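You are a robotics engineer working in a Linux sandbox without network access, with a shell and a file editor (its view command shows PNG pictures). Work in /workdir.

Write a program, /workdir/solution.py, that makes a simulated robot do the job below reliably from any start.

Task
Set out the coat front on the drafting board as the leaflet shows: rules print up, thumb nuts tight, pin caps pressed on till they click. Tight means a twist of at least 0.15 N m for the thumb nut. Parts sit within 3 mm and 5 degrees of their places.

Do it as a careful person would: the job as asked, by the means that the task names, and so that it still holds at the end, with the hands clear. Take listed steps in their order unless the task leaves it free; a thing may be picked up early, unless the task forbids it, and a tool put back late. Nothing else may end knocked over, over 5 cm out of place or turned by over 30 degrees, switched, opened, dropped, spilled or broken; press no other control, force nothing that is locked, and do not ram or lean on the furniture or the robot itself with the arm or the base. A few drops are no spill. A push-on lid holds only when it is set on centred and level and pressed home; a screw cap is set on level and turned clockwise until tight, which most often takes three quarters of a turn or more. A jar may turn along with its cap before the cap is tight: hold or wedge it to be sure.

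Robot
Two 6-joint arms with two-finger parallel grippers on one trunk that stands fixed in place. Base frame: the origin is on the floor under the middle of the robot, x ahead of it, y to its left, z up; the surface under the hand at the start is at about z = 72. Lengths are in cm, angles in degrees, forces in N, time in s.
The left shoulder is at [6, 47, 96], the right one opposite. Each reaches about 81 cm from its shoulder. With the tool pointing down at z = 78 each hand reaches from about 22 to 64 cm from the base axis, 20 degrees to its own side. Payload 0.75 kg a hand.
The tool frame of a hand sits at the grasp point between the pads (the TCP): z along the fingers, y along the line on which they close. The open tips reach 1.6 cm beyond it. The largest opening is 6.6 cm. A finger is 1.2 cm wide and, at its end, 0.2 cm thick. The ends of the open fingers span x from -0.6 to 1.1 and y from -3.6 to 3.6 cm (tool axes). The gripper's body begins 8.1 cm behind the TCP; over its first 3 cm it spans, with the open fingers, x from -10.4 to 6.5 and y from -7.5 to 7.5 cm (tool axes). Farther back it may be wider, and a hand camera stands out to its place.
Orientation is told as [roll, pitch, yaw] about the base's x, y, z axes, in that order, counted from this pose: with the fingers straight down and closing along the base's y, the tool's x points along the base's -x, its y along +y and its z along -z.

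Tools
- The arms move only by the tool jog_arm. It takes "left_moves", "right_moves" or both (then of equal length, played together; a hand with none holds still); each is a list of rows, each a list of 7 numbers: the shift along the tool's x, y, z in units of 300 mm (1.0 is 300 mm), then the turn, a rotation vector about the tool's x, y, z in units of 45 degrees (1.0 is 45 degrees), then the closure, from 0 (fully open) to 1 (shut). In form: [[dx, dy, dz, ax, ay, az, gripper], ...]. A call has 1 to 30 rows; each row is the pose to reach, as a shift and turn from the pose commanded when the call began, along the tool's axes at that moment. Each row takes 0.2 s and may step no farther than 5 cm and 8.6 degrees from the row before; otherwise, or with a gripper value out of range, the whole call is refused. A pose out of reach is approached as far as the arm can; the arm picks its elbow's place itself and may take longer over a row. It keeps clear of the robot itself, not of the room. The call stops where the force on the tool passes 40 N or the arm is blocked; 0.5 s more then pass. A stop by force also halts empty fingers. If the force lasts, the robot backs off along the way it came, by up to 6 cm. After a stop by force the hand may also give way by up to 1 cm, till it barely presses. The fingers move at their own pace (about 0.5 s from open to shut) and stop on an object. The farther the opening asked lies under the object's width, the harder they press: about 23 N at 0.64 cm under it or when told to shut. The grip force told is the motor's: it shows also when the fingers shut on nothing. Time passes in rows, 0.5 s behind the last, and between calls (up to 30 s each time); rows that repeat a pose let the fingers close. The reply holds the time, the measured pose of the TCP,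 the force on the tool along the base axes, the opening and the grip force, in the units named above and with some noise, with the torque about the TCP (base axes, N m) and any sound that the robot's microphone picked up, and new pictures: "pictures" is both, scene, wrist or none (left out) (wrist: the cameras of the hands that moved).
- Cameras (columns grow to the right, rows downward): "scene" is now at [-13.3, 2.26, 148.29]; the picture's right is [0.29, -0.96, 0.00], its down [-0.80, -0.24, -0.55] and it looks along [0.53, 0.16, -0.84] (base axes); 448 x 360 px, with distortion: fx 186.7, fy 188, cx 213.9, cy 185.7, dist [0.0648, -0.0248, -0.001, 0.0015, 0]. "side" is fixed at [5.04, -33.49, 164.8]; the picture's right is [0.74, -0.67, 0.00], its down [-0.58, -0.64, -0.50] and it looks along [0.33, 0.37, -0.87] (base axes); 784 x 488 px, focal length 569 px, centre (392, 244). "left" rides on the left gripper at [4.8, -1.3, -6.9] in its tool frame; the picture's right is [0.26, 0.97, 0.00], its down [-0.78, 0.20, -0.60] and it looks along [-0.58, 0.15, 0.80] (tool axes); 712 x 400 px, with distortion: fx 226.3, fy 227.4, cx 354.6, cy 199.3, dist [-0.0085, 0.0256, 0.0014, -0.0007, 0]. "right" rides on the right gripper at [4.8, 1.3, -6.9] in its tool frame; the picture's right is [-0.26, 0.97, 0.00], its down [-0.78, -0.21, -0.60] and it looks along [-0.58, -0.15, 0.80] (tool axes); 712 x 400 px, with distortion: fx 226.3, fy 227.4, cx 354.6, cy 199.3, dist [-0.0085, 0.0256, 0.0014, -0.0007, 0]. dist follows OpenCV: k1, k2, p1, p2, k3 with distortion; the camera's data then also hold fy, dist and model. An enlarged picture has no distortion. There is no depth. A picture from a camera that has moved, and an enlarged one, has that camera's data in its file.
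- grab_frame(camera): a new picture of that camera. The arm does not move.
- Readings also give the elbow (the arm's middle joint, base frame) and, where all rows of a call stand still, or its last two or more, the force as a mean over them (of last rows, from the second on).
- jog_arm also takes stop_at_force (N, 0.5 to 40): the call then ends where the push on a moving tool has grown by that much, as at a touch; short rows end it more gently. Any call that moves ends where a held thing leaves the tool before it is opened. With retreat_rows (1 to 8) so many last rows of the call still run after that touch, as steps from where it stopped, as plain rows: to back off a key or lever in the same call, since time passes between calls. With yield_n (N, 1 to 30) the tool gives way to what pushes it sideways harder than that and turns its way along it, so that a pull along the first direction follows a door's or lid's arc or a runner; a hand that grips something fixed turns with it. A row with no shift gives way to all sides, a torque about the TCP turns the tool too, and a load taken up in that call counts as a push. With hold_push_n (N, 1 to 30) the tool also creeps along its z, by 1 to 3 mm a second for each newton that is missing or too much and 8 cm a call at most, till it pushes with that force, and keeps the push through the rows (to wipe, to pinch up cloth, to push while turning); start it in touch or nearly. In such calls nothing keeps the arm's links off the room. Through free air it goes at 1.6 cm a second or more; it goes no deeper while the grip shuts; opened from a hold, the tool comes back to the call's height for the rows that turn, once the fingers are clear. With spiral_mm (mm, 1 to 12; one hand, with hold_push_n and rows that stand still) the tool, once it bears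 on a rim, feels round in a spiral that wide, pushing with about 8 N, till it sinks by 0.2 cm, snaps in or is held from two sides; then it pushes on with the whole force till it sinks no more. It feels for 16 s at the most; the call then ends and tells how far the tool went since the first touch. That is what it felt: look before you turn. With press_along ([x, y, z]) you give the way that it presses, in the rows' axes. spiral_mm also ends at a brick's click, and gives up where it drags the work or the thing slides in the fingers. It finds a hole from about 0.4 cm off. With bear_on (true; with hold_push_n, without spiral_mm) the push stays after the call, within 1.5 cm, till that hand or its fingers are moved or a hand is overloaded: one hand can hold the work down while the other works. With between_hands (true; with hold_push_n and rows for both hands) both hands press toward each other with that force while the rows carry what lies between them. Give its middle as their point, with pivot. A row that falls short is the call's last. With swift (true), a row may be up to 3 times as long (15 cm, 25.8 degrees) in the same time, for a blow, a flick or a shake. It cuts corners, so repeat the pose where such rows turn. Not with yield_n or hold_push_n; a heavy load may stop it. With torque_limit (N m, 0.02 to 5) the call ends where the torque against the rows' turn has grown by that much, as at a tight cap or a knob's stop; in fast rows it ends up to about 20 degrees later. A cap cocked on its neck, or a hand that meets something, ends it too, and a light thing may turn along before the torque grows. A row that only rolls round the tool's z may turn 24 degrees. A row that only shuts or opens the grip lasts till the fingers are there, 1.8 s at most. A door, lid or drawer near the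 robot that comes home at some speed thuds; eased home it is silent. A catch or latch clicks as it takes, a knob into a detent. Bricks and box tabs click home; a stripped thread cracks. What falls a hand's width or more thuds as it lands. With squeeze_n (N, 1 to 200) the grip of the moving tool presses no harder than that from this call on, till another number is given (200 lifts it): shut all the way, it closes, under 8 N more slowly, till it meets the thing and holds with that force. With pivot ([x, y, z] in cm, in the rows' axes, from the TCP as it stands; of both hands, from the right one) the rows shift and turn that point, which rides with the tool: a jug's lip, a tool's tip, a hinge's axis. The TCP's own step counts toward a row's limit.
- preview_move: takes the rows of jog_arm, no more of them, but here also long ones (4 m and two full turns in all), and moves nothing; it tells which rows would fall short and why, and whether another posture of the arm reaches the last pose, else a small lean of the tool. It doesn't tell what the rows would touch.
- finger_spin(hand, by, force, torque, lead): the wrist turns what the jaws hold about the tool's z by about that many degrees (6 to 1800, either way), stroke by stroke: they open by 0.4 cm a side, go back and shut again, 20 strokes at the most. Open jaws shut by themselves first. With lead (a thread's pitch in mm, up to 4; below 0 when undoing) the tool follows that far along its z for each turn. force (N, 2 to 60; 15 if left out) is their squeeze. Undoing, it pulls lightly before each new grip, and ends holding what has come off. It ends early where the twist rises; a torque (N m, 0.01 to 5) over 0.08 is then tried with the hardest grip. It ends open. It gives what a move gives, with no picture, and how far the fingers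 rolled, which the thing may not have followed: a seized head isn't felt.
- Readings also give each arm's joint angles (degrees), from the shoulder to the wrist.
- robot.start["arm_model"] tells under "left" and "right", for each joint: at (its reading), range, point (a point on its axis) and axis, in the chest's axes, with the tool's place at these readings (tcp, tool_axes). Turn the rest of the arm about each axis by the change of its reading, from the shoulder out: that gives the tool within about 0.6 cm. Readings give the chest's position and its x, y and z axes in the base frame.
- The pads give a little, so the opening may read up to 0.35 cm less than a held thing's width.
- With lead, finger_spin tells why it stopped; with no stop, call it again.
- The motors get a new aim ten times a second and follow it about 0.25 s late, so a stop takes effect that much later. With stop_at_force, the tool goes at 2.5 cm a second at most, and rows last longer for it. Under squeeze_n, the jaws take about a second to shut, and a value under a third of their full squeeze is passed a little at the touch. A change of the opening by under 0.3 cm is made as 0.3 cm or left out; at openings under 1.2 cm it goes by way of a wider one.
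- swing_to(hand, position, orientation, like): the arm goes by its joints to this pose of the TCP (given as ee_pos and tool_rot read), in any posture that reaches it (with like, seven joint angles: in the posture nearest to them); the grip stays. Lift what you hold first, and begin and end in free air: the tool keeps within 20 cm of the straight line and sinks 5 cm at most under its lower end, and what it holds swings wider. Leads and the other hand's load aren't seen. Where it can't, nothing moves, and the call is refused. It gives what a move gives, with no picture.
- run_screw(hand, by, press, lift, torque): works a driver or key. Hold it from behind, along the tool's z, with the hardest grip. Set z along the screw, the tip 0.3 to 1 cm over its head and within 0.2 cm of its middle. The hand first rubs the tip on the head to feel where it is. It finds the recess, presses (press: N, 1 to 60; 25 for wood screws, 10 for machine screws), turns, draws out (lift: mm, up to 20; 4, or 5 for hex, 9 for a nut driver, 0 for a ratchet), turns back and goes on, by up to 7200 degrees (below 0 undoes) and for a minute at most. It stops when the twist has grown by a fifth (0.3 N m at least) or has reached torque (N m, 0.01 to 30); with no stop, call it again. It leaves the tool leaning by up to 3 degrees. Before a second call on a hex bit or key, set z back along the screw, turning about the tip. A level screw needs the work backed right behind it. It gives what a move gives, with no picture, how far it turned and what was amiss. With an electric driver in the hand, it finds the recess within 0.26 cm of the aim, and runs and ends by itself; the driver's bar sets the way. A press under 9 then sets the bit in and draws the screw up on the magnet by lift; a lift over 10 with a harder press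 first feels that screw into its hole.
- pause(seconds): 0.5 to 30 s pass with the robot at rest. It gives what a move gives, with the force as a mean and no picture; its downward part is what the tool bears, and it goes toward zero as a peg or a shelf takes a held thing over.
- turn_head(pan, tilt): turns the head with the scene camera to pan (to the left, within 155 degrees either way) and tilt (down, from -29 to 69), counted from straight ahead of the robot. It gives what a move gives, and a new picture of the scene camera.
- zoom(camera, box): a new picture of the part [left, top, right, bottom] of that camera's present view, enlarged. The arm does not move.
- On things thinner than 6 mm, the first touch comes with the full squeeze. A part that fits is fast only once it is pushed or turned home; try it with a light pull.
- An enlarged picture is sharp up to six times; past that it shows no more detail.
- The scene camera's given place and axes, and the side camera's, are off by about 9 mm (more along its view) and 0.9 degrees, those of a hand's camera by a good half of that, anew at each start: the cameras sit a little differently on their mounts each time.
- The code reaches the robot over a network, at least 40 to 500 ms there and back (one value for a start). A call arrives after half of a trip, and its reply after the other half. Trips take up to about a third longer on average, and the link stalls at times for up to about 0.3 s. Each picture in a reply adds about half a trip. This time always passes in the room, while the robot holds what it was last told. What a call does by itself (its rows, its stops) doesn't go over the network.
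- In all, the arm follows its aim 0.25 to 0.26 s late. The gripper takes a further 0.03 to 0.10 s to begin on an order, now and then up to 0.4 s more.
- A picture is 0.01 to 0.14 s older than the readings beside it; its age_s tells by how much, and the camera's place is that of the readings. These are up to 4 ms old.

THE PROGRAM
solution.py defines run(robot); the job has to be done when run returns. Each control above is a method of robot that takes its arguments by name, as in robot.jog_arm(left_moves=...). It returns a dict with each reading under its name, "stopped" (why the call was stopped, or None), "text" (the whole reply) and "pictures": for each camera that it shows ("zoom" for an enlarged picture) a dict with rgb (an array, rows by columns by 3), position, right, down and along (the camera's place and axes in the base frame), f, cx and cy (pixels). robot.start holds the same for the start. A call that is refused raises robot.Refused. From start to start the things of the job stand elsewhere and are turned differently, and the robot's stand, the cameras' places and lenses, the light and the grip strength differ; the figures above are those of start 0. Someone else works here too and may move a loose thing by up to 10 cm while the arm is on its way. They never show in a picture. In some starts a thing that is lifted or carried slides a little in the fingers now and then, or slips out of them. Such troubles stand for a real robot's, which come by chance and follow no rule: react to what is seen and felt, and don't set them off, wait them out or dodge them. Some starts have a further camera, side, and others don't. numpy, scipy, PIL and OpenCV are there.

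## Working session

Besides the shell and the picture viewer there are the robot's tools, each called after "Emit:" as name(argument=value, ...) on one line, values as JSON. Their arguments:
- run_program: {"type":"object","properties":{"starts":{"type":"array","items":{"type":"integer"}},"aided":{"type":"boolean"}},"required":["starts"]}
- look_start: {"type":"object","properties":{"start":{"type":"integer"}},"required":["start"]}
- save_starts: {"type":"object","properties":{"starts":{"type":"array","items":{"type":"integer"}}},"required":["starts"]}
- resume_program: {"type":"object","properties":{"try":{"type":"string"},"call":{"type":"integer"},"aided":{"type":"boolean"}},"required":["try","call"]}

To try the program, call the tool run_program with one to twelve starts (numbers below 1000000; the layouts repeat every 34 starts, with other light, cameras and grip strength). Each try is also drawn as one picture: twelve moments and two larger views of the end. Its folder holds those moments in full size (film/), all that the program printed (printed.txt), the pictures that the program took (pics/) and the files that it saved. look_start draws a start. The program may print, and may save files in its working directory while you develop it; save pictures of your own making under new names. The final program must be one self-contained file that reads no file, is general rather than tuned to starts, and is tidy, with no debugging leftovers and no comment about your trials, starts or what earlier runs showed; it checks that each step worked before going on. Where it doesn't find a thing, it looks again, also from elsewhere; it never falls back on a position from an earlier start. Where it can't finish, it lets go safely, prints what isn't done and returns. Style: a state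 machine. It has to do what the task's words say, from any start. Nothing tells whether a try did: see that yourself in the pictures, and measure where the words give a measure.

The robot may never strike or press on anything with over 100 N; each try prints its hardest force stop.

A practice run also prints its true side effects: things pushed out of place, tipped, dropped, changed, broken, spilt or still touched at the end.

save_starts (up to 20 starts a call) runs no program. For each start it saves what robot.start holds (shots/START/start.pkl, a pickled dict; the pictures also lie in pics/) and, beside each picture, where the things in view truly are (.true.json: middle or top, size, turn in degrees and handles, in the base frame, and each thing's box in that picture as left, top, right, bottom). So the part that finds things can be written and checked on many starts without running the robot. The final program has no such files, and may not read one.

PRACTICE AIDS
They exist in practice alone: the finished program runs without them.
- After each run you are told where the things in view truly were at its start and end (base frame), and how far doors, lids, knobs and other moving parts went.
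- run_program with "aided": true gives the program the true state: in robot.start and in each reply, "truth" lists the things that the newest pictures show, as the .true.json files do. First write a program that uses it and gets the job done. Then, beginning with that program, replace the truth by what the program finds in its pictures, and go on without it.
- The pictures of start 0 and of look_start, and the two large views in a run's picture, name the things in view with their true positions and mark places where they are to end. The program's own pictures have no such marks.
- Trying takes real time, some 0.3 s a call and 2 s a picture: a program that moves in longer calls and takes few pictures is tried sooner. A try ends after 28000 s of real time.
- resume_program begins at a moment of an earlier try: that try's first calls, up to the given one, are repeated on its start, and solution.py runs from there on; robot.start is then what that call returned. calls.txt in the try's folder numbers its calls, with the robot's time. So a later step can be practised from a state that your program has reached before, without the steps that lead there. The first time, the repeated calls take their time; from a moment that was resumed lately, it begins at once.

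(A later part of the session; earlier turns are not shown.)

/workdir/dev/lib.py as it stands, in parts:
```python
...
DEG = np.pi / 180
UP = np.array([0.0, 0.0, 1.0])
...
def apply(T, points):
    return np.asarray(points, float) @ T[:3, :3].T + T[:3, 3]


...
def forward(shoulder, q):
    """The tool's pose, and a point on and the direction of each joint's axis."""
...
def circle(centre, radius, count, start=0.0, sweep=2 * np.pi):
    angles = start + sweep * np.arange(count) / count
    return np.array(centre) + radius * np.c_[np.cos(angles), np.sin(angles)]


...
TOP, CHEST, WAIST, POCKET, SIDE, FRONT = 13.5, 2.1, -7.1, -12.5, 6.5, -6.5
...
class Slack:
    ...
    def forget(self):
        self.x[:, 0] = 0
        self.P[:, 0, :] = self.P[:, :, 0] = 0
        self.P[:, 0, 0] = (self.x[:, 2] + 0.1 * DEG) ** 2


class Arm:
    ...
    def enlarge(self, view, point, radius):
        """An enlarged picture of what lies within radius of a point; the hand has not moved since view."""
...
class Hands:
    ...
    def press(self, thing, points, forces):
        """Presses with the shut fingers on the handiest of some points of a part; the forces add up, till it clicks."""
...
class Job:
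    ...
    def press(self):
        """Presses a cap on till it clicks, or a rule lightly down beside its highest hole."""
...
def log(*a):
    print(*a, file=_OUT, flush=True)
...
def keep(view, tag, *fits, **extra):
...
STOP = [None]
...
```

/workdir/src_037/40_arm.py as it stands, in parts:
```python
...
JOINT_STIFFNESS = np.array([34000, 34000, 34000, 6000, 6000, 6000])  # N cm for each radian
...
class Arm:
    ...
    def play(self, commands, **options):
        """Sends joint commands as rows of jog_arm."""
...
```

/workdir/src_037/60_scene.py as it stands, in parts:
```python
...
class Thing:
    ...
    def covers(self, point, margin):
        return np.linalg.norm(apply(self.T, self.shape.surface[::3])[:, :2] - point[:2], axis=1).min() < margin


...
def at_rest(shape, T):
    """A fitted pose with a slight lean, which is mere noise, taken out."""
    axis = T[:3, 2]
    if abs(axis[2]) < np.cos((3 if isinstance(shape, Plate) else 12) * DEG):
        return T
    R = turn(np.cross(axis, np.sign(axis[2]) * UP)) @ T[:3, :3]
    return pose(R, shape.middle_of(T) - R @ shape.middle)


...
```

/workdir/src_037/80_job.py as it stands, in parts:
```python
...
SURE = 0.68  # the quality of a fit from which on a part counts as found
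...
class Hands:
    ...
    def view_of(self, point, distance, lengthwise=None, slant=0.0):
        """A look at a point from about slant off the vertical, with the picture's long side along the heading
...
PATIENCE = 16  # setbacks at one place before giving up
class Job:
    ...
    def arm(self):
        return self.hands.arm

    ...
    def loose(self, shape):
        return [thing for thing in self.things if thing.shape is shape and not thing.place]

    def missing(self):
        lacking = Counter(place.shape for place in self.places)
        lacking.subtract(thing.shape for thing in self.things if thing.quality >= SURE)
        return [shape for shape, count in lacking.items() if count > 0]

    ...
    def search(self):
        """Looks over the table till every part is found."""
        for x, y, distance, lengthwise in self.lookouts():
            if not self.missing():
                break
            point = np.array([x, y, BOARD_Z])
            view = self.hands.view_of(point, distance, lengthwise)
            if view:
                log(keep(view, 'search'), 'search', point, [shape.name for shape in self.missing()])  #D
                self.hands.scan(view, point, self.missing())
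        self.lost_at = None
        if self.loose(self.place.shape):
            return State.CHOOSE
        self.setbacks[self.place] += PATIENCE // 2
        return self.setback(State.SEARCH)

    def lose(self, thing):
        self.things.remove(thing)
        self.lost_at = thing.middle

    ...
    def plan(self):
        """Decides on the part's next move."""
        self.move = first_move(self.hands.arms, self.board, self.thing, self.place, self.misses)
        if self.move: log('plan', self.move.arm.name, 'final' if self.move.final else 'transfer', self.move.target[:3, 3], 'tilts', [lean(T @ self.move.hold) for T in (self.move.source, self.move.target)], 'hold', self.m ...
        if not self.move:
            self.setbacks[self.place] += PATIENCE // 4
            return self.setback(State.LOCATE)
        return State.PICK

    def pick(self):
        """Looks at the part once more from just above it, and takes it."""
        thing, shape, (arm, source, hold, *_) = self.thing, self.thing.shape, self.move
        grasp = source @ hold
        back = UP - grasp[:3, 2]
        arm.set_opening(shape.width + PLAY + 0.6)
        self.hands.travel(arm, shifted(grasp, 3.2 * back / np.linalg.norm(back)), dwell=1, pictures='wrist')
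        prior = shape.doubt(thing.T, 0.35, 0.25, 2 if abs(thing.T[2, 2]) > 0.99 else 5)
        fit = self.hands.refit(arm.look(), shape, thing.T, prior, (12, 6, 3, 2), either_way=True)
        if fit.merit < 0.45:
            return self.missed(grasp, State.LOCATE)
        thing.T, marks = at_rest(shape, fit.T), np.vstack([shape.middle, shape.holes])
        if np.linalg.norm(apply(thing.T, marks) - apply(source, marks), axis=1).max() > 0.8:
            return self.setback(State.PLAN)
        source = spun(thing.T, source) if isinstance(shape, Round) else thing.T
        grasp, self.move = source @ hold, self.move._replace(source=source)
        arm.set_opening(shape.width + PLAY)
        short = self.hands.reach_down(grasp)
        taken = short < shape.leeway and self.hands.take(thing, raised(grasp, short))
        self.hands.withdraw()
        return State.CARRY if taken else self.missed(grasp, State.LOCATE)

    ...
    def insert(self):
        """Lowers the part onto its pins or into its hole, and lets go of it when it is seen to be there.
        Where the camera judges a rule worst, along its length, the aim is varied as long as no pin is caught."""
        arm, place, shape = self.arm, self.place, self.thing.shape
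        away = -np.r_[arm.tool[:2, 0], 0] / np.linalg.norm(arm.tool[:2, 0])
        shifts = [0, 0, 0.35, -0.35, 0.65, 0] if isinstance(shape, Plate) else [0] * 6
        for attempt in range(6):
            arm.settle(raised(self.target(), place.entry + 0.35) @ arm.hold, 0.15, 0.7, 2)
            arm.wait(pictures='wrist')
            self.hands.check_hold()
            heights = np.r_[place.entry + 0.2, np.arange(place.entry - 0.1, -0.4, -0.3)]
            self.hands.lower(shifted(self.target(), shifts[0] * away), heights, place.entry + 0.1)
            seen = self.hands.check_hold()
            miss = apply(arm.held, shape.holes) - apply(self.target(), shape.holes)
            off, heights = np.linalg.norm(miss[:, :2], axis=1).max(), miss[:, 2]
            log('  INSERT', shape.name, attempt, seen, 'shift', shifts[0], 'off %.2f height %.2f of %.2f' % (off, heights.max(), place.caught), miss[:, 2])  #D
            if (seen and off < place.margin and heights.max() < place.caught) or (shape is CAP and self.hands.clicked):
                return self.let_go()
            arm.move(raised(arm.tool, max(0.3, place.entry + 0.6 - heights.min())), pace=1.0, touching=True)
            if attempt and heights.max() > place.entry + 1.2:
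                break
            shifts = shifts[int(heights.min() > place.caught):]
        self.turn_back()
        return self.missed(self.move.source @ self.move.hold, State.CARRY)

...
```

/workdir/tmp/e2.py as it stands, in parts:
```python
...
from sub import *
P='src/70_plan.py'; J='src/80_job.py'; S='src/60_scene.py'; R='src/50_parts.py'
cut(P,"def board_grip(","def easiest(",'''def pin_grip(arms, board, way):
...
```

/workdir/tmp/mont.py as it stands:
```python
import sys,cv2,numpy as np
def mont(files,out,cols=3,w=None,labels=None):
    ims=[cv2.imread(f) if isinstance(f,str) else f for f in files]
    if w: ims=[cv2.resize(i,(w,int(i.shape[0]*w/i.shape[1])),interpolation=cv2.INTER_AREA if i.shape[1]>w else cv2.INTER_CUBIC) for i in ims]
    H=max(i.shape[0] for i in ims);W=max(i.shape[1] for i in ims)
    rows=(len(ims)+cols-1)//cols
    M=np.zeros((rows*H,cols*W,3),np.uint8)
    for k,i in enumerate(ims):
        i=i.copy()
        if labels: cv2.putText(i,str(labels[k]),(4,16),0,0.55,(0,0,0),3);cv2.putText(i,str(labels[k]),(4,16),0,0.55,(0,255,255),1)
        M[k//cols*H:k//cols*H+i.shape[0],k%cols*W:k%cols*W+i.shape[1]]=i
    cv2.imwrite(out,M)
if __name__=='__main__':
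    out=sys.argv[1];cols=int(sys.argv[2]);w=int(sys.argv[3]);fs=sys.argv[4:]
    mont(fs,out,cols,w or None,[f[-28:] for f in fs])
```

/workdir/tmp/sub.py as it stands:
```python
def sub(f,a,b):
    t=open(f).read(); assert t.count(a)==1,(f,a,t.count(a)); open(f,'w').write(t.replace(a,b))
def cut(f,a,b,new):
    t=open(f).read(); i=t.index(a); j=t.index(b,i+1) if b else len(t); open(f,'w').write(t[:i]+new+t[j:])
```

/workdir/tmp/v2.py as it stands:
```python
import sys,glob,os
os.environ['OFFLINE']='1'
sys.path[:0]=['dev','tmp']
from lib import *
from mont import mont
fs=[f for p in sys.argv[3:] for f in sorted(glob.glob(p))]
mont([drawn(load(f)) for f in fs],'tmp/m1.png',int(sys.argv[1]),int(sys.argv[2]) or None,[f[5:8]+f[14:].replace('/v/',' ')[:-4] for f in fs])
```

```bash
cd /workdir && cat tmp/sub.py; cat dev/d_main.py; cat src/debug.py | sed -n 1,90p; cat build.py
```

```text
def sub(f,a,b):
    t=open(f).read(); assert t.count(a)==1,(f,a,t.count(a)); open(f,'w').write(t.replace(a,b))
def cut(f,a,b,new):
    t=open(f).read(); i=t.index(a); j=t.index(b,i+1) if b else len(t); open(f,'w').write(t[:i]+new+t[j:])
def _hook(job):
    nut = job.thing
    H = job.hands
    for k, (slant, d) in enumerate(((55, 13), (55, 13), (50, 12))):
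        v = H.view_of(nut.T[:3, 3] - 0.3 * UP, d, slant=slant * DEG)
        log(keep(v, 'side'), keep(H.arm.enlarge(v, nut.T[:3, 3], 2.5), 'sidez'))
    return True
STOP[0] = _hook

import pickle, time, os, sys, traceback
np.set_printoptions(precision=2, suppress=True, linewidth=200)
_OUT = open('out.txt', 'a') if not os.environ.get('OFFLINE') else None
_MOVES = []
_N = [0]
def log(*a):
    print(*a, file=_OUT, flush=True)
def lean(T): return round(np.arccos(np.clip(-T[2, 2], -1, 1)) / DEG)
def tw(d): return np.r_[d[:3] * 10, d[3:] / DEG]
def trace_move(arm, before, goal, terms, moved, free):
    _MOVES.append((arm.name, before, goal, arm.q, arm.command, terms, moved, free, arm.reply['time'], arm.force, arm.slack.x.copy()))
def dump(name, obj):
    pickle.dump(obj, open(name, 'wb'))
def keep(view, tag, *fits, **extra):
    view.marks = [f.marks for f in fits + (getattr(view, 'board_fit', None),) if hasattr(f, 'marks')]
    _N[0] += 1
    os.makedirs('v', exist_ok=True)
    d = {k: v for k, v in view.__dict__.items() if k in ('focal', 'centre', 'dist', 'told', 'camera', 'tool', 'opening', 'q', 'mount', 'marks')}
    d['png'] = cv2.imencode('.png', view.rgb[..., ::-1])[1]
    d.update(extra); d['inputs'] = [f.inputs for f in fits if hasattr(f, 'inputs')]
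    dump('v/%04d_%s.pkl' % (_N[0], tag), d)
    return _N[0]
def load(f):
    d = pickle.load(open(f, 'rb'))
    v = View.__new__(View)
    v.__dict__.update(d)
    v.rgb = np.ascontiguousarray(cv2.imdecode(d['png'], 1)[..., ::-1])
    v.log = np.log(v.rgb.astype(np.float32) + 12)
    return v
def drawn(v, z=1):
    im = cv2.resize(v.rgb[..., ::-1], None, fx=z, fy=z, interpolation=cv2.INTER_CUBIC)
    for u, ok in getattr(v, 'marks', []):
        for a, g in zip(u, ok):
            a = np.clip((a + .5) * z - .5, -50, 5000)
            cv2.circle(im, (int(round(a[0] * 16)), int(round(a[1] * 16))), 14, (255, 255, 0) if g else (0, 0, 255), -1, cv2.LINE_AA, 4)
    return im
class Counted:
    def __init__(self, robot):
        self._robot, self.start, self.Refused, self.n, self.last = robot, robot.start, robot.Refused, 0, robot.start
    def __getattr__(self, name):
        def call(**a):
            self.n += 1
            try: r = getattr(self._robot, name)(**a)
            except self.Refused as e:
                log('REFUSED', name, e); raise
            if 'left_joint angles' in r: self.last = {k: r.get(k) for k in ('time', 'left_joint angles', 'right_joint angles')}
            t = r['text']
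            _TEXT.write('#%d %s %s\n%s\n' % (self.n, name, {k: (len(v), np.round(v[-1], 4).tolist()) if k.endswith('_moves') else v for k, v in a.items()}, t)); _TEXT.flush()
            return r
        return call
_TEXT = open('text.txt', 'a') if not os.environ.get('OFFLINE') else None
def _key(r): return np.r_[r['time'], r['left_joint angles'], r['right_joint angles']]
def checkpoint(robot, state, tag=''):
    names = {id(v): k for k, v in globals().items() if isinstance(v, (type, Shape))}
    class P(pickle.Pickler):
        def persistent_id(self, o): return 'robot' if o is robot else ('drop' if isinstance(o, View) else names.get(id(o)))
    os.makedirs('ck', exist_ok=True)
    with open('ck/%05d.pkl' % robot.n, 'wb') as f: P(f).dump(state)
    with open('ck/index.txt', 'a') as f: print(robot.n, *_key(robot.last), file=f)
    log('== checkpoint call', robot.n, 't', robot.last['time'], tag)
def restore(robot):
    import glob
    if robot.start['time'] < 1: return None
    best = (9e9,)
    for f in glob.glob('/workdir/runs/*/ck/index.txt'):
        for row in np.loadtxt(f, ndmin=2):
            best = min(best, (np.abs(row[1:] - _key(robot.start)).sum(), f, int(row[0])))
    log('restore', best)
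    robot.n = best[2]
    return unpickle(best[1].replace('index.txt', '%05d.pkl' % best[2]), robot)
def unpickle(path, robot=None):
    class U(pickle.Unpickler):
        def persistent_load(self, k): return robot if k == 'robot' else None if k == 'drop' else globals()[k]
    return U(open(path, 'rb')).load()
STOP = [None]
def trace_state(job):
    r = job.robot
    if job.state.name in ('CHOOSE', 'TIGHTEN', 'RUN_DOWN', 'PRESS', 'PLAN', 'SEARCH', 'INSERT'): checkpoint(r, job, job.state.name + ' %d ' % sum(p.done for p in job.places) + (job.place.shape.name if job.place else ''))
    else: log('==', job.state.name, 'call', r.n, 't', r.last['time'])
    if STOP[0] and STOP[0](job): job.state = State.FINISH; STOP[0] = None
def debug_run(robot):
    robot = Counted(robot)
    job = restore(robot) or Job(robot)
    try: job.run()
    except Exception:
        log(traceback.format_exc()); print(traceback.format_exc()[-600:])
    dump('moves.pkl', _MOVES)
import sys,glob,re
# build.py [experiment.py | --final]: joins src/NN_*.py into solution.py
text=''.join(open(f).read() for f in sorted(glob.glob('/workdir/src/[0-9]*.py')))
arg=sys.argv[1] if len(sys.argv)>1 else ''
if arg=='--final':
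    text=''.join(l for l in text.splitlines(True) if not l.rstrip().endswith('#D'))
else:
    text+=open('/workdir/src/debug.py').read()
    open('/workdir/dev/lib.py','w').write(text)
    if arg: text+='\n'+(open('/workdir/dev/x_base.py').read() if 'main' not in arg else '')+open(arg).read()
open('/workdir/solution.py','w').write(text)
compile(text,'solution.py','exec')
print(len(text.splitlines()),'lines')
```

```bash
cd /workdir && cat src/40_arm.py
```

```text
# ----------------------------------------------------------------------------
# One arm: calibration against the board, and motion that allows for joint friction
# ----------------------------------------------------------------------------

SHOULDER = np.array([6.0, 47.0, 96.0])  # the left one
FULL_OPENING = 6.6
WRIST_SPAN = 60.2
JOINT_RANGE = np.array([[-174, -103, 18, -174, -104, -174], [174, 69.8, 177, 174, 125, 174]]) * DEG
JOINT_STIFFNESS = np.array([34000, 34000, 34000, 6000, 6000, 6000])  # N cm for each radian


class Mishap(Exception):
    """Something went wrong on the way: the hand met an obstacle or lost what it held."""


class Resistance(Mishap):
    """A turn has met the torque that it was to stop at."""


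class Slip(Mishap):
    """The part has left the fingers."""


class Calibration:
    """Joint offsets, camera mount and base offset of one arm, from its pictures of the board."""
    SPREAD = np.r_[np.full(6, 2.5 * DEG), np.full(3, 0.5), np.full(3, 0.6 * DEG),
                   1.5, 1.5, 1.0, 0.4 * DEG, 0.4 * DEG, 2 * DEG]
    MISFIT = np.linalg.inv(stiffness(0.04, 0.1))

    def __init__(self, shoulder):
        self.shoulder = shoulder
        self.x = np.zeros(18)
        self.sightings = []
        self.local = None

    def base(self):
        return nudged(flat(*self.shoulder), self.x[12:]) @ flat(*-self.shoulder)

    def modelled(self, q):
        return self.base() @ forward(self.shoulder, q + self.x[:6])[0]

    def leftover(self, T):
        """What the last picture showed beyond the model; it fades with the distance from there."""
        if self.local is None:
            return np.zeros(6)
        where, twist = self.local
        apart = twist_between(where, T)
        return twist * np.exp(-(apart[:3] @ apart[:3]) / 12 ** 2 - (apart[3:] @ apart[3:]) / 0.5 ** 2)

    def tool(self, q):
        T = self.modelled(q)
        return nudged(T, self.leftover(T))

    def postures(self, T):
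        """Joint readings and wrist spans for many tool poses."""
        q, span = inverse(self.shoulder, inv(self.base()) @ T)
        return q - self.x[:6], span

    def joints(self, T):
        """The joint readings at which the tool truly has the pose T, or comes nearest to it."""
        return np.clip(self.postures(nudged(T, -self.leftover(T)))[0], *JOINT_RANGE)

    def camera(self, tool, mount):
        return tool @ mount @ nudged(np.eye(4), self.x[6:12])

    def compare(self, sighting):
        """How far a sighting puts the board off, the derivative of that, and its uncertainty."""
        q, mount, seen, covariance, board = sighting
        base, origin = self.base(), board[:3, 3]
        tool, points, axes = forward(self.shoulder, q + self.x[:6])
        tool, points, axes = base @ tool, apply(base, points), axes @ base[:3, :3].T
        camera = self.camera(tool, mount)
        J = np.hstack([np.vstack([np.cross(axes, origin - points).T, axes.T]),
                       twists_about(camera[:3, 3], camera[:3, :3], origin),
                       twists_about(self.shoulder, np.eye(3), origin)])
        lever = twists_about(tool[:3, 3], np.eye(3), origin)
        weight = np.linalg.inv(covariance + lever @ self.MISFIT @ lever.T)
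        return twist_between(camera @ seen, board), J, weight, lever

    def learn(self, view, fit, board):
        covariance = np.linalg.inv(fit.information + stiffness(20, 60))
        sighting = (view.q, view.mount, inv(view.camera) @ fit.T, covariance, board)
        self.sightings = self.sightings[:14] + self.sightings[14:][-40:] + [sighting]
        for _ in range(3 if len(self.sightings) < 14 else 1):
            A, b = np.diag(self.SPREAD ** -2), -self.x / self.SPREAD ** 2
            for each in self.sightings:
                miss, J, weight, _ = self.compare(each)
                trust = 1 if len(self.sightings) < 4 else 1 / (1 + miss @ weight @ miss / 30)
                A += trust * J.T @ weight @ J
                b += trust * J.T @ weight @ miss
            self.x = self.x + np.linalg.solve(A, b)
        miss, _, weight, lever = self.compare(sighting)
        self.local = self.modelled(view.q), self.MISFIT @ lever.T @ weight @ miss


class Slack:
    """How far each joint's command must lead it: its sag under gravity, and friction against its motion."""

    def __init__(self):
        self.x = np.array([[0, 0, -1.3, 0.3], [0, -1.2, -1.3, 0.7], [0, -0.3, 0, 0.45],
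                           [0, 0, 0, 0.15], [0, -0.3, 0, 0.15], [0, 0, 0, 0.25]])[:, [0, 1, 3]] * DEG
        self.P = np.tile(np.diag(np.array([0.05, 0.3, 0.15]) * DEG) ** 2, (6, 1, 1))

    def terms(self, shoulder, q, sense):
        tool, points, axes = forward(shoulder, q)
        masses = [(points[2], 1.0, 2), (points[3], 1.0, 3), ((points[3] + tool[:3, 3]) / 2, 1.6, 5)]
        load = sum(weight * (np.arange(6) < carried_by) * np.einsum('ij,ij->i', axes, np.cross(at - points, -UP))
                   for at, weight, carried_by in masses)
        return np.c_[np.ones(6), load / [1, 150, 60, 16, 16, 1], sense]

    def lead(self, terms):
        return (self.x * terms).sum(1)

    def learn(self, terms, lead, joints):
        for j in np.flatnonzero(joints):
            self.P[j, 0, 0] += (0.05 * DEG) ** 2
            spread = self.P[j] @ terms[j]
            gain = spread / (terms[j] @ spread + (0.1 * DEG) ** 2)
            self.x[j] += gain * (lead[j] - self.x[j] @ terms[j])
            self.P[j] -= np.outer(gain, spread)

    def forget(self):
        self.x[:, 0] = 0
        self.P[:, 0, :] = self.P[:, :, 0] = 0
        self.P[:, 0, 0] = (self.x[:, 2] + 0.1 * DEG) ** 2


class Arm:
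    """Moves one hand to true poses, and takes pictures with it."""

    def __init__(self, robot, name, board):
        self.robot, self.name, self.board = robot, name, board
        self.side = 1 if name == 'left' else -1
        self.shoulder = SHOULDER * [1, self.side, 1]
        self.calibration, self.slack = Calibration(self.shoulder), Slack()
        self.closure, self.clicked = 0.0, False
        self.load = self.hold = self.mount = None
        self.read(robot.start)
        self.lose_command()

    def read(self, reply):
        self.reply = reply
        roll, pitch, yaw = np.array(reply[self.name + '_tool_rot']) * DEG
        self.told = pose(rot(2, yaw) @ rot(1, pitch) @ rot(0, roll) @ DOWNWARD, reply[self.name + '_ee_pos'])
        q = np.array(reply[self.name + '_joint angles'])[[0, 1, 3, 4, 5, 6]] * DEG
        q[[0, 3, 5]] *= -self.side
        exact = inverse(self.shoulder, self.told, np.copysign(1, q[4]))[0]
        self.q = exact if np.abs(exact - q).max() < 0.6 * DEG else q
        self.opening = reply[self.name + '_opening']
        self.force = np.array(reply[self.name + '_contact_force'])

    def call(self, control, **arguments):
        self.read(getattr(self.robot, control)(**arguments))
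        self.clicked |= any(word in str(self.reply.get('heard')) for word in ('snap', 'click'))
        return self.reply

    def lose_command(self):
        """After the robot has set the command itself, it is estimated anew from the readings."""
        self.slack.forget()
        self.command = self.q + self.slack.lead(self.slack.terms(self.shoulder, self.q, np.zeros(6)))

    @property
    def tool(self):
        return self.calibration.tool(self.q)

    @property
    def held(self):
        """The pose of the part in the hand."""
        return self.tool @ inv(self.hold)

    def set_opening(self, opening):
        self.closure = float(np.clip(1 - opening / FULL_OPENING, 0, 1))

    def grip(self, opening):
        self.set_opening(opening)
        self.wait(2)

    def play(self, commands, **options):
        """Sends joint commands as rows of jog_arm."""
        commands = self.within_limits([np.clip(q, *JOINT_RANGE) for q in commands])
        while commands:
            start = inv(forward(self.shoulder, self.command)[0])
            steps = [start @ forward(self.shoulder, q)[0] for q in commands[:30]]
            rows = [np.r_[T[:3, 3] / 30, rotvec(T[:3, :3]) / (45 * DEG), self.closure].tolist() for T in steps]
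            reply = self.call('jog_arm', **{self.name + '_moves': rows}, **(options if len(commands) <= 30 else {}))
            self.command, commands = commands[:30][-1], commands[30:]
            if reply['stopped'] or 'out of reach' in reply['text']:
                self.lose_command()
                why = str(reply['stopped'] or 'a pose was out of reach')
                raise (Slip if 'left the tool' in why else Resistance if 'torque' in why else Mishap)(why)
        if self.load and self.opening < self.load.shape.width - 1.0:
            raise Slip('the fingers have shut on nothing')

    def route(self, start, goal, pace):
        """Joint angles along a straight line of the TCP, one for each row, easing out at the end."""
        A, B = forward(self.shoulder, start)[0], forward(self.shoulder, goal)[0]
        way = twist_between(A, B)
        length = max(np.linalg.norm(way[:3]) / pace, np.linalg.norm(way[3:]) / (6.5 * DEG),
                     np.abs(goal - start)[[0, 3, 4, 5]].sum() / (7.5 * DEG))
        if length <= 0.35:
            return [goal]
        count = int(np.ceil(length + 1.2))
        steps = np.minimum(1, np.minimum(np.arange(count) * 0.5 + 0.6, np.arange(count)[::-1] * 0.5 + 0.25))
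        path = []
        for share in np.cumsum(steps)[:-1] / steps.sum():
            between = start + share * (goal - start)
            T = forward(self.shoulder, between)[0]
            T[:3, 3] = A[:3, 3] + share * way[:3]
            wrist = T[:3, 3] - HAND * T[:3, 2] - self.shoulder
            T[:3, 3] -= wrist * max(0, 1 - WRIST_SPAN / np.linalg.norm(wrist))
            q = inverse(self.shoulder, T, np.copysign(1, between[4]))[0]
            path.append(between + wrap(q - between))
        return path + [goal]

    def move(self, *goals, pace=4.0, **options):
        """Goes through the true tool poses given; pace is in cm for each row."""
        path = [self.q]
        for goal in goals:
            path += self.route(path[-1], self.calibration.joints(goal), pace)
        self.follow(path[1:], **options)

    def follow(self, path, touching=False, dwell=0, **options):
        """Goes through joint angles, one set for each row; in free air it learns the slack from the outcome."""
        lead, commands, before = self.command - self.q, [], self.q
        for previous, q in zip([before] + path, path):
            moving = np.abs(q - previous) > 0.025 * DEG
            terms = self.slack.terms(self.shoulder, q, np.sign(q - previous))
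            lead = np.where(moving, self.slack.lead(terms), lead)
            commands.append(q + lead)
        self.play(commands + commands[-1:] * dwell, **options)
        if not touching:
            self.slack.learn(terms, self.command - self.q, moving)
        trace_move(self, before, path[-1], terms, moving, not touching)  #D

    def push_down(self, point, newtons):
        """Strains the joints so that a point of the tool bears so much harder straight down."""
        _, points, axes = forward(self.shoulder, self.q + self.calibration.x[:6])
        strain = np.einsum('ij,ij->i', axes, np.cross(point - points, -UP)) * newtons / JOINT_STIFFNESS
        self.play([self.command + share * strain for share in (0.5, 1, 1)])

    def within_limits(self, commands):
        """Halves the steps that are too long for one row."""
        result, waiting = [self.command], commands[::-1]
        while waiting:
            way = twist_between(forward(self.shoulder, result[-1])[0], forward(self.shoulder, waiting[-1])[0])
            if np.linalg.norm(way[:3]) < 4.7 and np.linalg.norm(way[3:]) < 8 * DEG:
                result.append(waiting.pop())
            else:
                waiting.append((result[-1] + waiting[-1]) / 2)
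        return result[1:]

    def settle(self, goal, cm=0.08, degrees=0.6, tries=6):
        """Corrects the pose until the readings agree with the goal."""
        for _ in range(tries):
            miss = twist_between(self.tool, goal)
            if np.linalg.norm(miss[:3]) < cm and np.linalg.norm(miss[3:]) < degrees * DEG:
                return True
            self.move(goal, pace=1.0)
        return False

    def wait(self, rows=1, **options):
        self.play([self.command] * rows, **options)

    def swing(self, T):
        """Goes by the joints to a pose as the robot reads it; this also makes the command known."""
        R = T[:3, :3] @ DOWNWARD
        angles = np.array([np.arctan2(R[2, 1], R[2, 2]), -np.arcsin(R[2, 0]), np.arctan2(R[1, 0], R[0, 0])])
        q = inverse(self.shoulder, T)[0]
        like = np.insert(q * [-self.side, 1, 1, -self.side, 1, -self.side], 2, 0)
        self.call('swing_to', hand=self.name, position=T[:3, 3].tolist(),
                  orientation=(angles / DEG).tolist(), like=(like / DEG).tolist())
        self.slack.forget()
        self.command = q

    def place_view(self, view):
        view.tool = self.calibration.tool(view.q)
        view.camera = self.calibration.camera(view.tool, view.mount)
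        if self.load:
            self.load.T = view.tool @ inv(self.hold)

    def snapshot(self):
        """The hand camera's view, from the last reply if that has one."""
        if self.name not in self.reply.get('pictures', {}):
            self.wait(pictures='wrist')
        view = View(self.reply.pop('pictures')[self.name])
        view.q, view.opening = self.q, self.opening
        view.mount = self.mount = inv(forward(self.shoulder, self.q)[0]) @ view.told
        self.place_view(view)
        return view

    def enlarge(self, view, point, radius):
        """An enlarged picture of what lies within radius of a point; the hand has not moved since view."""
        half = np.clip(radius * view.focal[0] / max(apply(inv(view.camera), point)[2], 3), 34, 150) * np.array([1.78, 1])
        corner = np.clip(view.project(point) - half, 0, np.array(view.rgb.shape[1::-1]) - 2 * half)
        box = np.r_[corner, corner + 2 * half].astype(int).tolist()
        close = View(self.robot.zoom(camera=self.name, box=box)['pictures']['zoom'])
        drift = view.camera @ inv(view.told) @ close.told @ inv(view.camera)
        close.camera, close.tool, close.opening = drift @ view.camera, drift @ view.tool, view.opening
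        return close

    def look(self):
        """A view whose camera pose is corrected by the board, if enough of that is in sight."""
        view = self.snapshot()
        fit = self.board.follow(view)
        if fit.agreeing > 40 and fit.share > 0.55:
            self.calibration.learn(view, fit, self.board.T)
            self.place_view(view)
        view.board_fit = fit  #D
        return view
```

```bash
cd /workdir && cat > tmp/e1.py <<'EOF'
import sys; sys.path.insert(0,'tmp')
from sub import *
J='src/80_job.py'
sub(J,"if (seen and off < place.margin","if ((seen or attempt) and off < place.margin")
sub(J,"""        self.lost_at = None
        if self.loose(self.place.shape):""","""        self.lost_at, missing = None, self.missing()
        self.forget(lambda thing: thing.quality < SURE and thing.shape not in missing)
        if self.loose(self.place.shape):""")
sub(J,"""    def lose(self, thing):
""","""    def forget(self, is_doubtful):
        self.things[:] = [thing for thing in self.things if thing.place or not is_doubtful(thing)]

    def lose(self, thing):
""")
sub(J,"""        if not self.move:
            self.setbacks[self.place] += PATIENCE // 4
""","""        if not self.move:
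            self.forget(lambda other: other is not self.thing and other.quality < 0.85 and self.thing.covers(other.middle, 5))
            self.setbacks[self.place] += PATIENCE // 4
""")
sub(J,"taken = short < shape.leeway and","taken = short < shape.leeway + 0.06 * min(len(self.misses), 4) and")
sub('src/60_scene.py',"np.cos((3 if isinstance(shape, Plate) else 12) * DEG)","np.cos((1.5 if isinstance(shape, Plate) else 12) * DEG)")
EOF
python3 tmp/e1.py && cat > dev/d_main.py <<'EOF'
def _hook(job):
    H = job.hands
    p = apply(job.board.T, [POCKET, SIDE, 0.5])
    for k, (slant, d) in enumerate(((55, 13), (50, 12))):
        v = H.view_of(p, d, slant=slant * DEG)
        log(keep(v, 'side'), keep(H.arm.enlarge(v, p, 2.5), 'sidez'))
    for t in H.arm.reply.get('truth', []): log(t)
    return True
STOP[0] = _hook
EOF
python3 build.py dev/d_main.py
```

```text
2229 lines
```

Emit:
resume_program(try="037_start34", call=332, aided=true)

```text
start 34: the program ran to its end; ended at 807 s after 6 calls; force stops 0; side effects: none; picture: runs/039_start34/film.png
truly, at the start (base frame, cm): drafting board middle [42.4, 11.6, 74.2], turned 85.0 degrees; long drafting rule middle [44.4, 51.7, 73.8], turned -2.0 degrees; long drafting rule middle [44.2, 46.5, 73.8], turned -2.0 degrees; top line rule middle [43.8, 36.1, 73.8], turned -2.0 degrees; chest line rule middle [51.0, -16.0, 73.8], turned 0.0 degrees; waist line rule middle [51.0, -11.0, 73.8], turned 0.0 degrees; pocket line rule middle [51.0, -21.0, 73.8], turned 0.0 degrees; lapel rule middle [44.0, 41.3, 73.8], turned -2.0 degrees; armhole template middle [51.6, -28.1, 73.8], turned 0.0 degrees; button peg middle [30.1, -31.7, 74.3], turned 168.0 degrees; button peg middle [27.5, -17.6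, 73.5], turned 36.0 degrees; thumb nut middle [39.5, -11.5, 73.5], turned 90.0 degrees; thumb nut middle [39.5, -17.5, 73.5], turned 90.0 degrees; thumb nut middle [39.5, -23.5, 73.5], turned 90.0 degrees; thumb nut middle [40.9, -28.7, 73.5], turned -175.0 degrees; pin cap middle [34.8, -10.9, 73.6], turned 90.0 degrees
truly, at the end (base frame, cm): drafting board middle [42.4, 11.6, 74.2], turned 85.0 degrees; long drafting rule middle [36.0, 12.6, 74.2], turned 85.0 degrees; long drafting rule middle [49.0, 11.4, 74.2], turned 85.0 degrees; top line rule middle [43.7, 25.0, 74.7], turned 175.0 degrees; chest line rule middle [42.7, 13.6, 74.7], turned 175.0 degrees; waist line rule middle [51.0, -11.0, 73.8], turned 0.0 degrees; pocket line rule middle [41.3, -0.8, 75.0], turned -5.0 degrees; lapel rule middle [44.0, 41.3, 73.8], turned -2.0 degrees; armhole template middle [51.6, -28.1, 73.8], turned 0.0 degrees; button peg middle [30.1, -31.7, 74.3], turned 168.0 degrees; button peg middle [27.5, -17.6, 73.5], turned 36.0 degrees; thumb nut middle [39.5, -11.5, 73.5], turned 90.0 degrees; thumb nut middle [39.5, -17.5, 73.5], turned 90.0 degrees; thumb nut middle [39.5, -23.5, 73.5], turned 90.0 degrees; thumb nut middle [40.9, -28.7, 73.5], turned -175.0 degrees; pin cap middle [34.8, -10.9, 73.6], turned 90.0 degrees
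Not done: 1 x waist rule, 1 x lapel rule, 1 x armhole template, 4 x thumb nut, 5 x pin cap, 2 x button peg
```

```bash
cd /workdir && python3 tmp/v2.py 2 800 'runs/039_start34/v/*'; grep -i "pocket" runs/039_start34/out.txt | cut -c1-600
```

```text
== checkpoint call 332 t 789.7 CHOOSE 5 pocket rule
{'name': 'pocket line rule', 'centre': [41.3, -0.8, 75.0], 'size': [16.2, 2.0, 0.5], 'yaw': -5.0, 'tilt': 0, 'foot_top_z': [74.7, 75.2]}
```

View /workdir/tmp/m1.png

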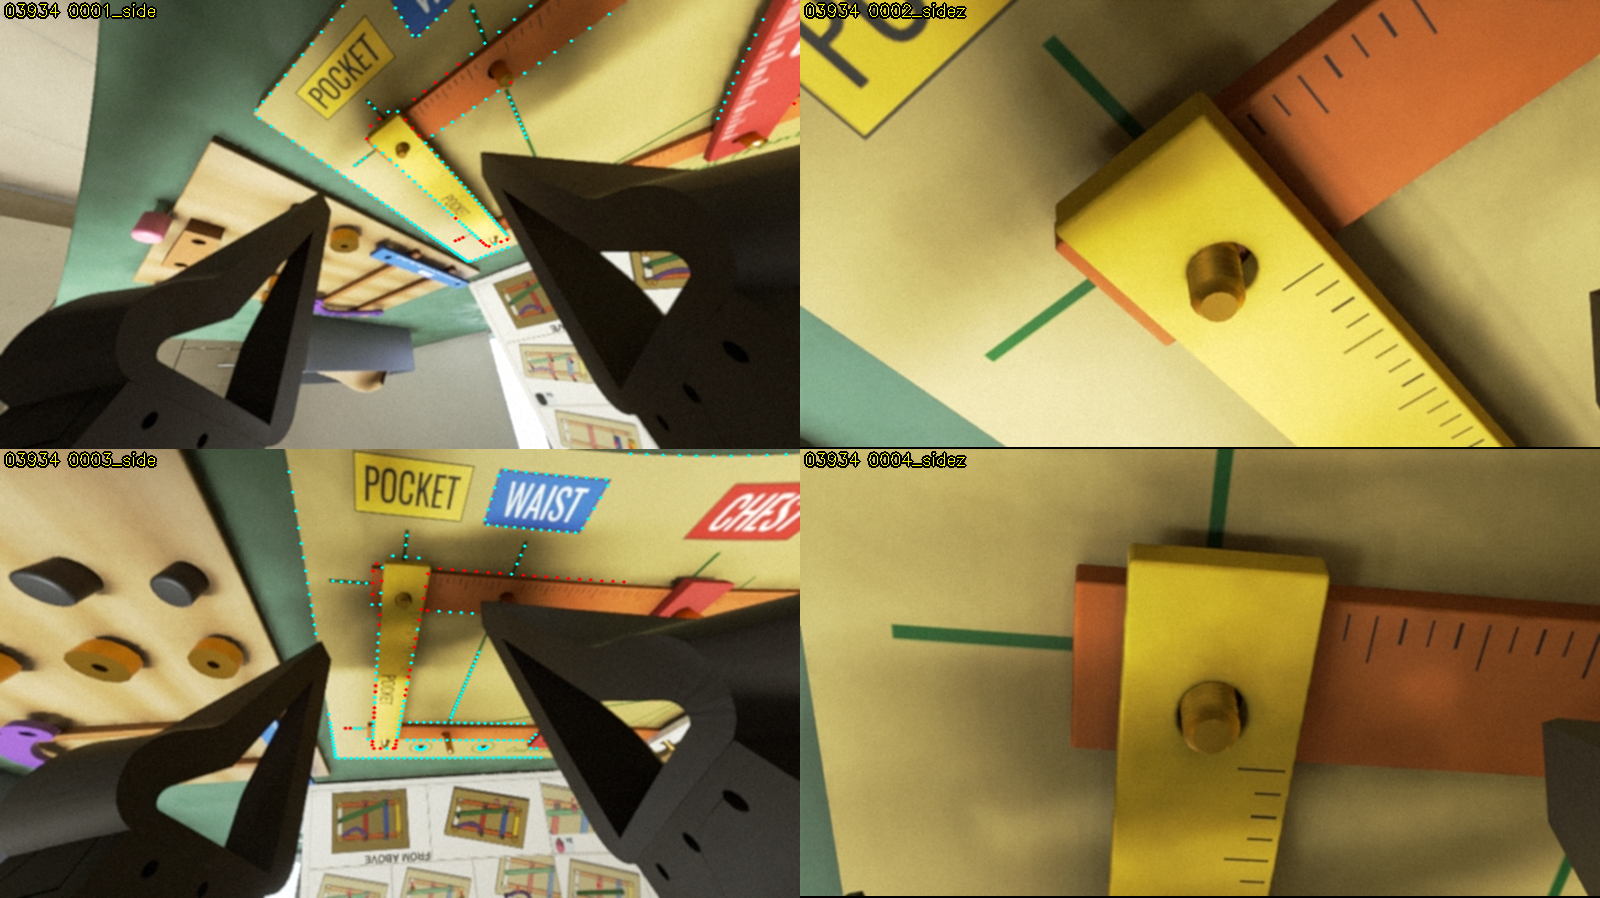

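```bash
cd /workdir && cat > dev/d_main.py <<'EOF'
def _t(H, tag):
    H.view_of(apply(H.board.T, [POCKET, 0, 0.5]), 17)
    for t in H.arm.reply.get('truth', []):
        if 'pocket' in t['name']: log(tag, t)
def _hook(job):
    H = job.hands
    thing, shape = job.thing, job.thing.shape
    points = np.c_[shape.spine, np.full(len(shape.spine), shape.height)]
    for at in (7, 2, 12):
        H.press(thing, apply(thing.T, points[at:at+1]), (4, 4, 3))
        _t(H, at)
    return True
STOP[0] = _hook
EOF
python3 build.py dev/d_main.py; for r in runs/037_start*; do grep -h "^CHECK.*rule\|^CHECK arm" $r/out.txt | head -8 | python3 -c "
import sys,re,numpy as np
o=[]
for l in sys.stdin:
    v=np.array(l[l.index('[')+1:l.index(']')].split(),float).reshape(-1,3)
    o.append('%s %.1f/%.1f'%(l.split()[1][:3],v[:,2].min(),v[:,2].max()))
print('$r'[-2:],' '.join(o))"; done
```

```text
2233 lines
34 lon -1.0/0.4 lon -0.8/0.4 che -1.8/-0.9 top -0.6/-0.6 poc 0.7/1.1 wai -1.1/-0.6 lap -1.2/-0.5 arm -0.9/-0.1
38 lon -1.2/0.2 lon -1.0/0.0 che -0.5/-0.4 top -0.7/-0.3 poc -1.2/-1.2 wai -1.2/0.2 lap -2.4/1.4 arm -0.1/0.1
39 lon 0.5/4.6 lon -0.8/0.2 lon -0.7/0.1 che -1.1/0.5 top -0.7/-0.5 poc -1.1/-0.9 wai -1.4/-0.7 lap -2.6/1.6
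42 lon -0.7/6.5 lon -0.6/-0.0 lon -0.6/-0.4 top -0.7/-0.6
43 lon -0.3/0.2 lon -2.2/0.8 top -0.3/0.0 che -0.8/0.4 wai -0.9/-0.2 poc -1.2/-0.9 lap -1.7/0.4 arm -1.0/-0.3
46 lon 0.3/0.3 lon -0.8/-0.2 top -0.8/-0.5 che -1.3/0.8 wai -0.6/-0.6 poc 1.8/2.2 poc 0.1/0.4 lap -0.7/0.2
47 lon 0.8/3.4 lon -0.2/0.0
54 lon -0.5/0.0 lon -1.3/-0.3 top -1.2/-0.3 che -2.4/-1.2 wai -1.8/-1.1 poc -1.7/-1.0 lap -2.4/0.3 arm 2.1/2.9
59 lon -0.4/-0.1 lon -0.3/0.1 top -0.6/-0.4 che -1.1/0.4 wai -0.9/-0.2 poc -2.6/-1.5 lap -3.2/0.7 arm -0.1/0.1
61 lon -1.6/0.1 lon -0.6/0.1 top -0.6/-0.3 che -1.0/-0.7 wai -0.6/-0.4 poc -1.7/-1.2 lap -1.1/-0.6 arm -0.6/-0.0
63 lon -0.1/0.2 lon -0.3/-0.3 che -1.6/-0.8 top -0.9/-0.1 poc -0.8/0.1 wai -1.6/-0.4 lap -1.8/-0.4 arm -0.5/0.2
66 lon -1.1/-0.1 lon -1.5/0.3 che -0.9/-0.2 top -0.8/-0.5 poc -0.8/-0.4 wai -1.4/-0.7 lap -2.8/1.0 arm -0.5/0.5
```

Emit:
resume_program(try="037_start34", call=332, aided=true)

```text
start 34: the program ran to its end; ended at 876 s after 39 calls; force stops 0; side effects: none; picture: runs/040_start34/film.png
truly, at the start (base frame, cm): drafting board middle [42.4, 11.6, 74.2], turned 85.0 degrees; long drafting rule middle [44.4, 51.7, 73.8], turned -2.0 degrees; long drafting rule middle [44.2, 46.5, 73.8], turned -2.0 degrees; top line rule middle [43.8, 36.1, 73.8], turned -2.0 degrees; chest line rule middle [51.0, -16.0, 73.8], turned 0.0 degrees; waist line rule middle [51.0, -11.0, 73.8], turned 0.0 degrees; pocket line rule middle [51.0, -21.0, 73.8], turned 0.0 degrees; lapel rule middle [44.0, 41.3, 73.8], turned -2.0 degrees; armhole template middle [51.6, -28.1, 73.8], turned 0.0 degrees; button peg middle [30.1, -31.7, 74.3], turned 168.0 degrees; button peg middle [27.5, -17.6, 73.5], turned 36.0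 degrees; thumb nut middle [39.5, -11.5, 73.5], turned 90.0 degrees; thumb nut middle [39.5, -17.5, 73.5], turned 90.0 degrees; thumb nut middle [39.5, -23.5, 73.5], turned 90.0 degrees; thumb nut middle [40.9, -28.7, 73.5], turned -175.0 degrees; pin cap middle [34.8, -10.9, 73.6], turned 90.0 degrees
truly, at the end (base frame, cm): drafting board middle [42.4, 11.6, 74.2], turned 85.0 degrees; long drafting rule middle [36.0, 12.6, 74.2], turned 85.0 degrees; long drafting rule middle [49.0, 11.4, 74.2], turned 85.0 degrees; top line rule middle [43.7, 25.0, 74.7], turned 175.0 degrees; chest line rule middle [42.7, 13.6, 74.7], turned 175.0 degrees; waist line rule middle [51.0, -11.0, 73.8], turned 0.0 degrees; pocket line rule middle [41.3, -0.8, 74.7], turned -5.0 degrees; lapel rule middle [44.0, 41.3, 73.8], turned -2.0 degrees; armhole template middle [51.6, -28.1, 73.8], turned 0.0 degrees; button peg middle [30.1, -31.7, 74.3], turned 168.0 degrees; button peg middle [27.5, -17.6, 73.5], turned 36.0 degrees; thumb nut middle [39.5, -11.5, 73.5], turned 90.0 degrees; thumb nut middle [39.5, -17.5, 73.5], turned 90.0 degrees; thumb nut middle [39.5, -23.5, 73.5], turned 90.0 degrees; thumb nut middle [40.9, -28.7, 73.5], turned -175.0 degrees; pin cap middle [34.8, -10.9, 73.6], turned 90.0 degrees
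Not done: 1 x waist rule, 1 x lapel rule, 1 x armhole template, 4 x thumb nut, 5 x pin cap, 2 x button peg
```

```bash
cd /workdir && cut -c1-220 runs/040_start34/out.txt
```

```text
restore (np.float64(0.0), '/workdir/runs/037_start34/ck/index.txt', 332)
== checkpoint call 332 t 789.7 CHOOSE 5 pocket rule
  press right tilt 5 [ 1.97  2.18  3.11  0.66 -0.46  0.1 ] [-6.2 -6.9  3.2]
   push 4 [ 2.27  2.18  2.6   0.56 -0.46  0.11] [2.2 4.2 6. ] False
   push 4 [ 2.36  2.09  2.62  0.56 -0.36  0.02] [-0.6  0.1  8.5] False
   push 3 [ 2.35  2.09  2.61  0.46 -0.35  0.03] [ -8.3 -10.4  10.5] False
7 {'name': 'pocket line rule', 'centre': [41.3, -0.8, 75.0], 'size': [16.2, 2.0, 0.5], 'yaw': -5.0, 'tilt': 0, 'foot_top_z': [74.7, 75.2]}
  press right tilt 0 [-0.86  0.3   2.78  0.13 -0.01  0.03] [-2.5 -6.1  6.9]
   push 4 [-0.76  0.4   2.78  0.13 -0.01  0.03] [ 1.8  3.2 11.5] False
   push 4 [-0.76  0.3   2.78  0.13 -0.01  0.03] [-2.9 -6.6 12.2] False
   push 3 [-0.76  0.4   2.78  0.14 -0.01  0.13] [ 0.7  0.1 14.7] False
2 {'name': 'pocket line rule', 'centre': [41.4, -0.8, 75.0], 'size': [16.2, 2.0, 0.5], 'yaw': -5.0, 'tilt': 0, 'foot_top_z': [74.7, 75.2]}
  press right tilt 15 [ 0.82  0.86  3.3   0.16 -0.34  0.39] [-10.7 -12.8   6.1]
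   push 4 [ 1.57  1.24  3.21  0.51 -0.55  0.46] [-6.  -6.4  7.1] False
   push 4 [ 1.55  1.22  2.98  0.32 -0.66  0.51] [ 1.2 -0.3 10.3] False
   push 3 [ 1.64  1.33  2.88  0.24 -0.61  0.52] [ 3.1  3.  12. ] False
12 {'name': 'pocket line rule', 'centre': [41.3, -0.8, 74.7], 'size': [16.2, 2.0, 0.5], 'yaw': -5.0, 'tilt': 0, 'foot_top_z': [74.5, 75.0]}
== REPORT call 371 t 875.4
```

```bash
cd /workdir && grep -n "STUDS\|^PINS\|PIN_WIDTH" src/30_board.py && for r in 39 42 46 47 54; do ./lg 037_start$r "CHECK.*(rule|arm)|press|push|checkpoint.*PRESS" 400 | grep -A5 -m1 "PRESS . [la]\|PRESS . po" | cut -c1-150; done; cat > tmp/e1.py <<'EOF'
import sys; sys.path.insert(0,'tmp')
from sub import *
cut('src/40_arm.py',"    def push_down(","    def within_limits",'''    def strain(self, point, force):
        """What to add to the joint commands so that a point of the tool bears on something with that much more force."""
        _, points, axes = forward(self.shoulder, self.q + self.calibration.x[:6])
        return np.cross(axes, point - points) @ force / JOINT_STIFFNESS

    def push_down(self, point, newtons):
        self.play([self.command + share * self.strain(point, -newtons * UP) for share in (0.5, 1, 1)])

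    def rub(self, point, newtons):
        """Works a point of the tool, which bears on something, to and fro in several directions."""
        strains = [self.strain(point, np.r_[way, 0]) for way in circle((0, 0), newtons, 8)[[0, 2, 1, 3]]]
        self.play([self.command + share * strain for strain in strains for share in (1, 1, 0, -1, -1, 0)])

''')
EOF
python3 tmp/e1.py; grep -n "def circle" -A4 src/*.py
```

```text
10:PINS = {(TOP, SIDE): 2.3, (TOP, -0.4): 2.3, (TOP, FRONT): 1.8, (CHEST, SIDE): 2.3, (CHEST, FRONT): 1.8,
12:PIN_WIDTH = 0.6
13:STUDS = [pin for pin in PINS if pin[0] in (TOP, POCKET) and pin[1] in (SIDE, FRONT)]
== checkpoint call 196 t 341.4 PRESS 0 long rule
  press left tilt 30 [ 1.44 -0.68  3.03 -0.27 -0.48 -0.28] [-9.8  6.   4.8]
   push 4 [ 0.53  0.92 -2.45  0.31 -0.08 -0.33] [-2.6  1.3  3.4] False
   push 4 [-0.58  1.91 -4.92  0.63  0.38 -0.49] [-8.9  6.9  6. ] False
   push 3 [-0.48  1.92 -5.03  0.71  0.23 -0.49] [-7.4  6.3  8. ] False
CHECK long rule 0.96 [-0.04 -0.81  0.16 -0.04 -0.72 -0.03 -0.06 -0.57 -0.36 -0.07 -0.37 -0.76]
== checkpoint call 124 t 306.3 PRESS 0 long rule
  press left tilt 15 [ 0.97 -0.27  1.12 -0.19 -0.29 -0.08] [-12.6   6.6   3.6]
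   push 4 [ 1.18 -0.36  0.59 -0.11 -0.1  -0.08] [-11.8   6.8   5.8] False
   push 4 [ 1.17 -0.67  0.51 -0.15 -0.19 -0.08] [-12.    5.9   7.6] False
   push 3 [-1.08  0.53 -5.9   0.02  0.49 -0.1 ] [-2.9  1.1  6.7] False
CHECK long rule 0.94 [ 0.28  0.14 -0.04  0.28  0.14 -0.15  0.27  0.14 -0.33  0.27  0.15 -0.55]
== checkpoint call 390 t 705.9 PRESS 5 pocket rule
  press left tilt 0 [-1.74  0.25 -0.11  0.24  0.11 -0.45] [-3.8  4.1  5.5]
   push 4 [-1.64  0.15 -0.21  0.24  0.11 -0.45] [ 1.1 -0.5  8.7] False
   push 4 [-1.54  0.05 -0.21  0.24  0.11 -0.45] [ 3.1 -1.9 13.2] False
   push 3 [-1.65  0.14 -0.22  0.14  0.09 -0.45] [-0.5  2.6 13.2] False
CHECK pocket rule 0.98 [-0.63 -1.01  0.06  0.05 -0.94  0.41]
== checkpoint call 148 t 381.0 PRESS 0 long rule
  press left tilt 0 [ 0.02 -0.49 -0.07 -0.24  0.05 -0.12] [-7.9  7.2  4. ]
   push 4 [-0.88  0.22 -3.28 -0.03  0.29 -0.11] [-8.   7.   4.4] False
   push 4 [-0.48 -0.09 -3.28  0.1   0.35 -0.11] [-8.8  6.3  5. ] False
   push 3 [-0.38 -0.08 -3.38  0.06  0.26 -0.11] [ 0.5 -1.4  9.9] False
CHECK long rule 0.97 [-0.38  0.36  0.01 -0.32  0.37 -0.03 -0.22  0.37 -0.11 -0.09  0.37 -0.21]
== checkpoint call 456 t 752.3 PRESS 7 armhole template
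  press left tilt 15 [ 0.15 -0.39 -0.15 -0.17  0.04  0.04] [ 2.1 -2.2  3.1]
   push 4 [-1.1   0.43 -2.1   0.15  0.19  0.02] [-0.8  2.   4.7] False
   push 4 [-1.3   0.51 -2.3   0.14  0.09 -0.09] [-4.6  7.1  8.4] False
   push 3 [-1.58  0.83 -2.47  0.24  0.16  0.14] [-5.4  7.4  9.2] False
CHECK armhole template 0.93 [-0.4   0.37  0.86 -0.47  0.37 -0.31]
src/20_view.py:129:def circle(centre, radius, count, start=0.0, sweep=2 * np.pi):
src/20_view.py-130-    angles = start + sweep * np.arange(count) / count
src/20_view.py-131-    return np.array(centre) + radius * np.c_[np.cos(angles), np.sin(angles)]
src/20_view.py-132-
src/20_view.py-133-
```

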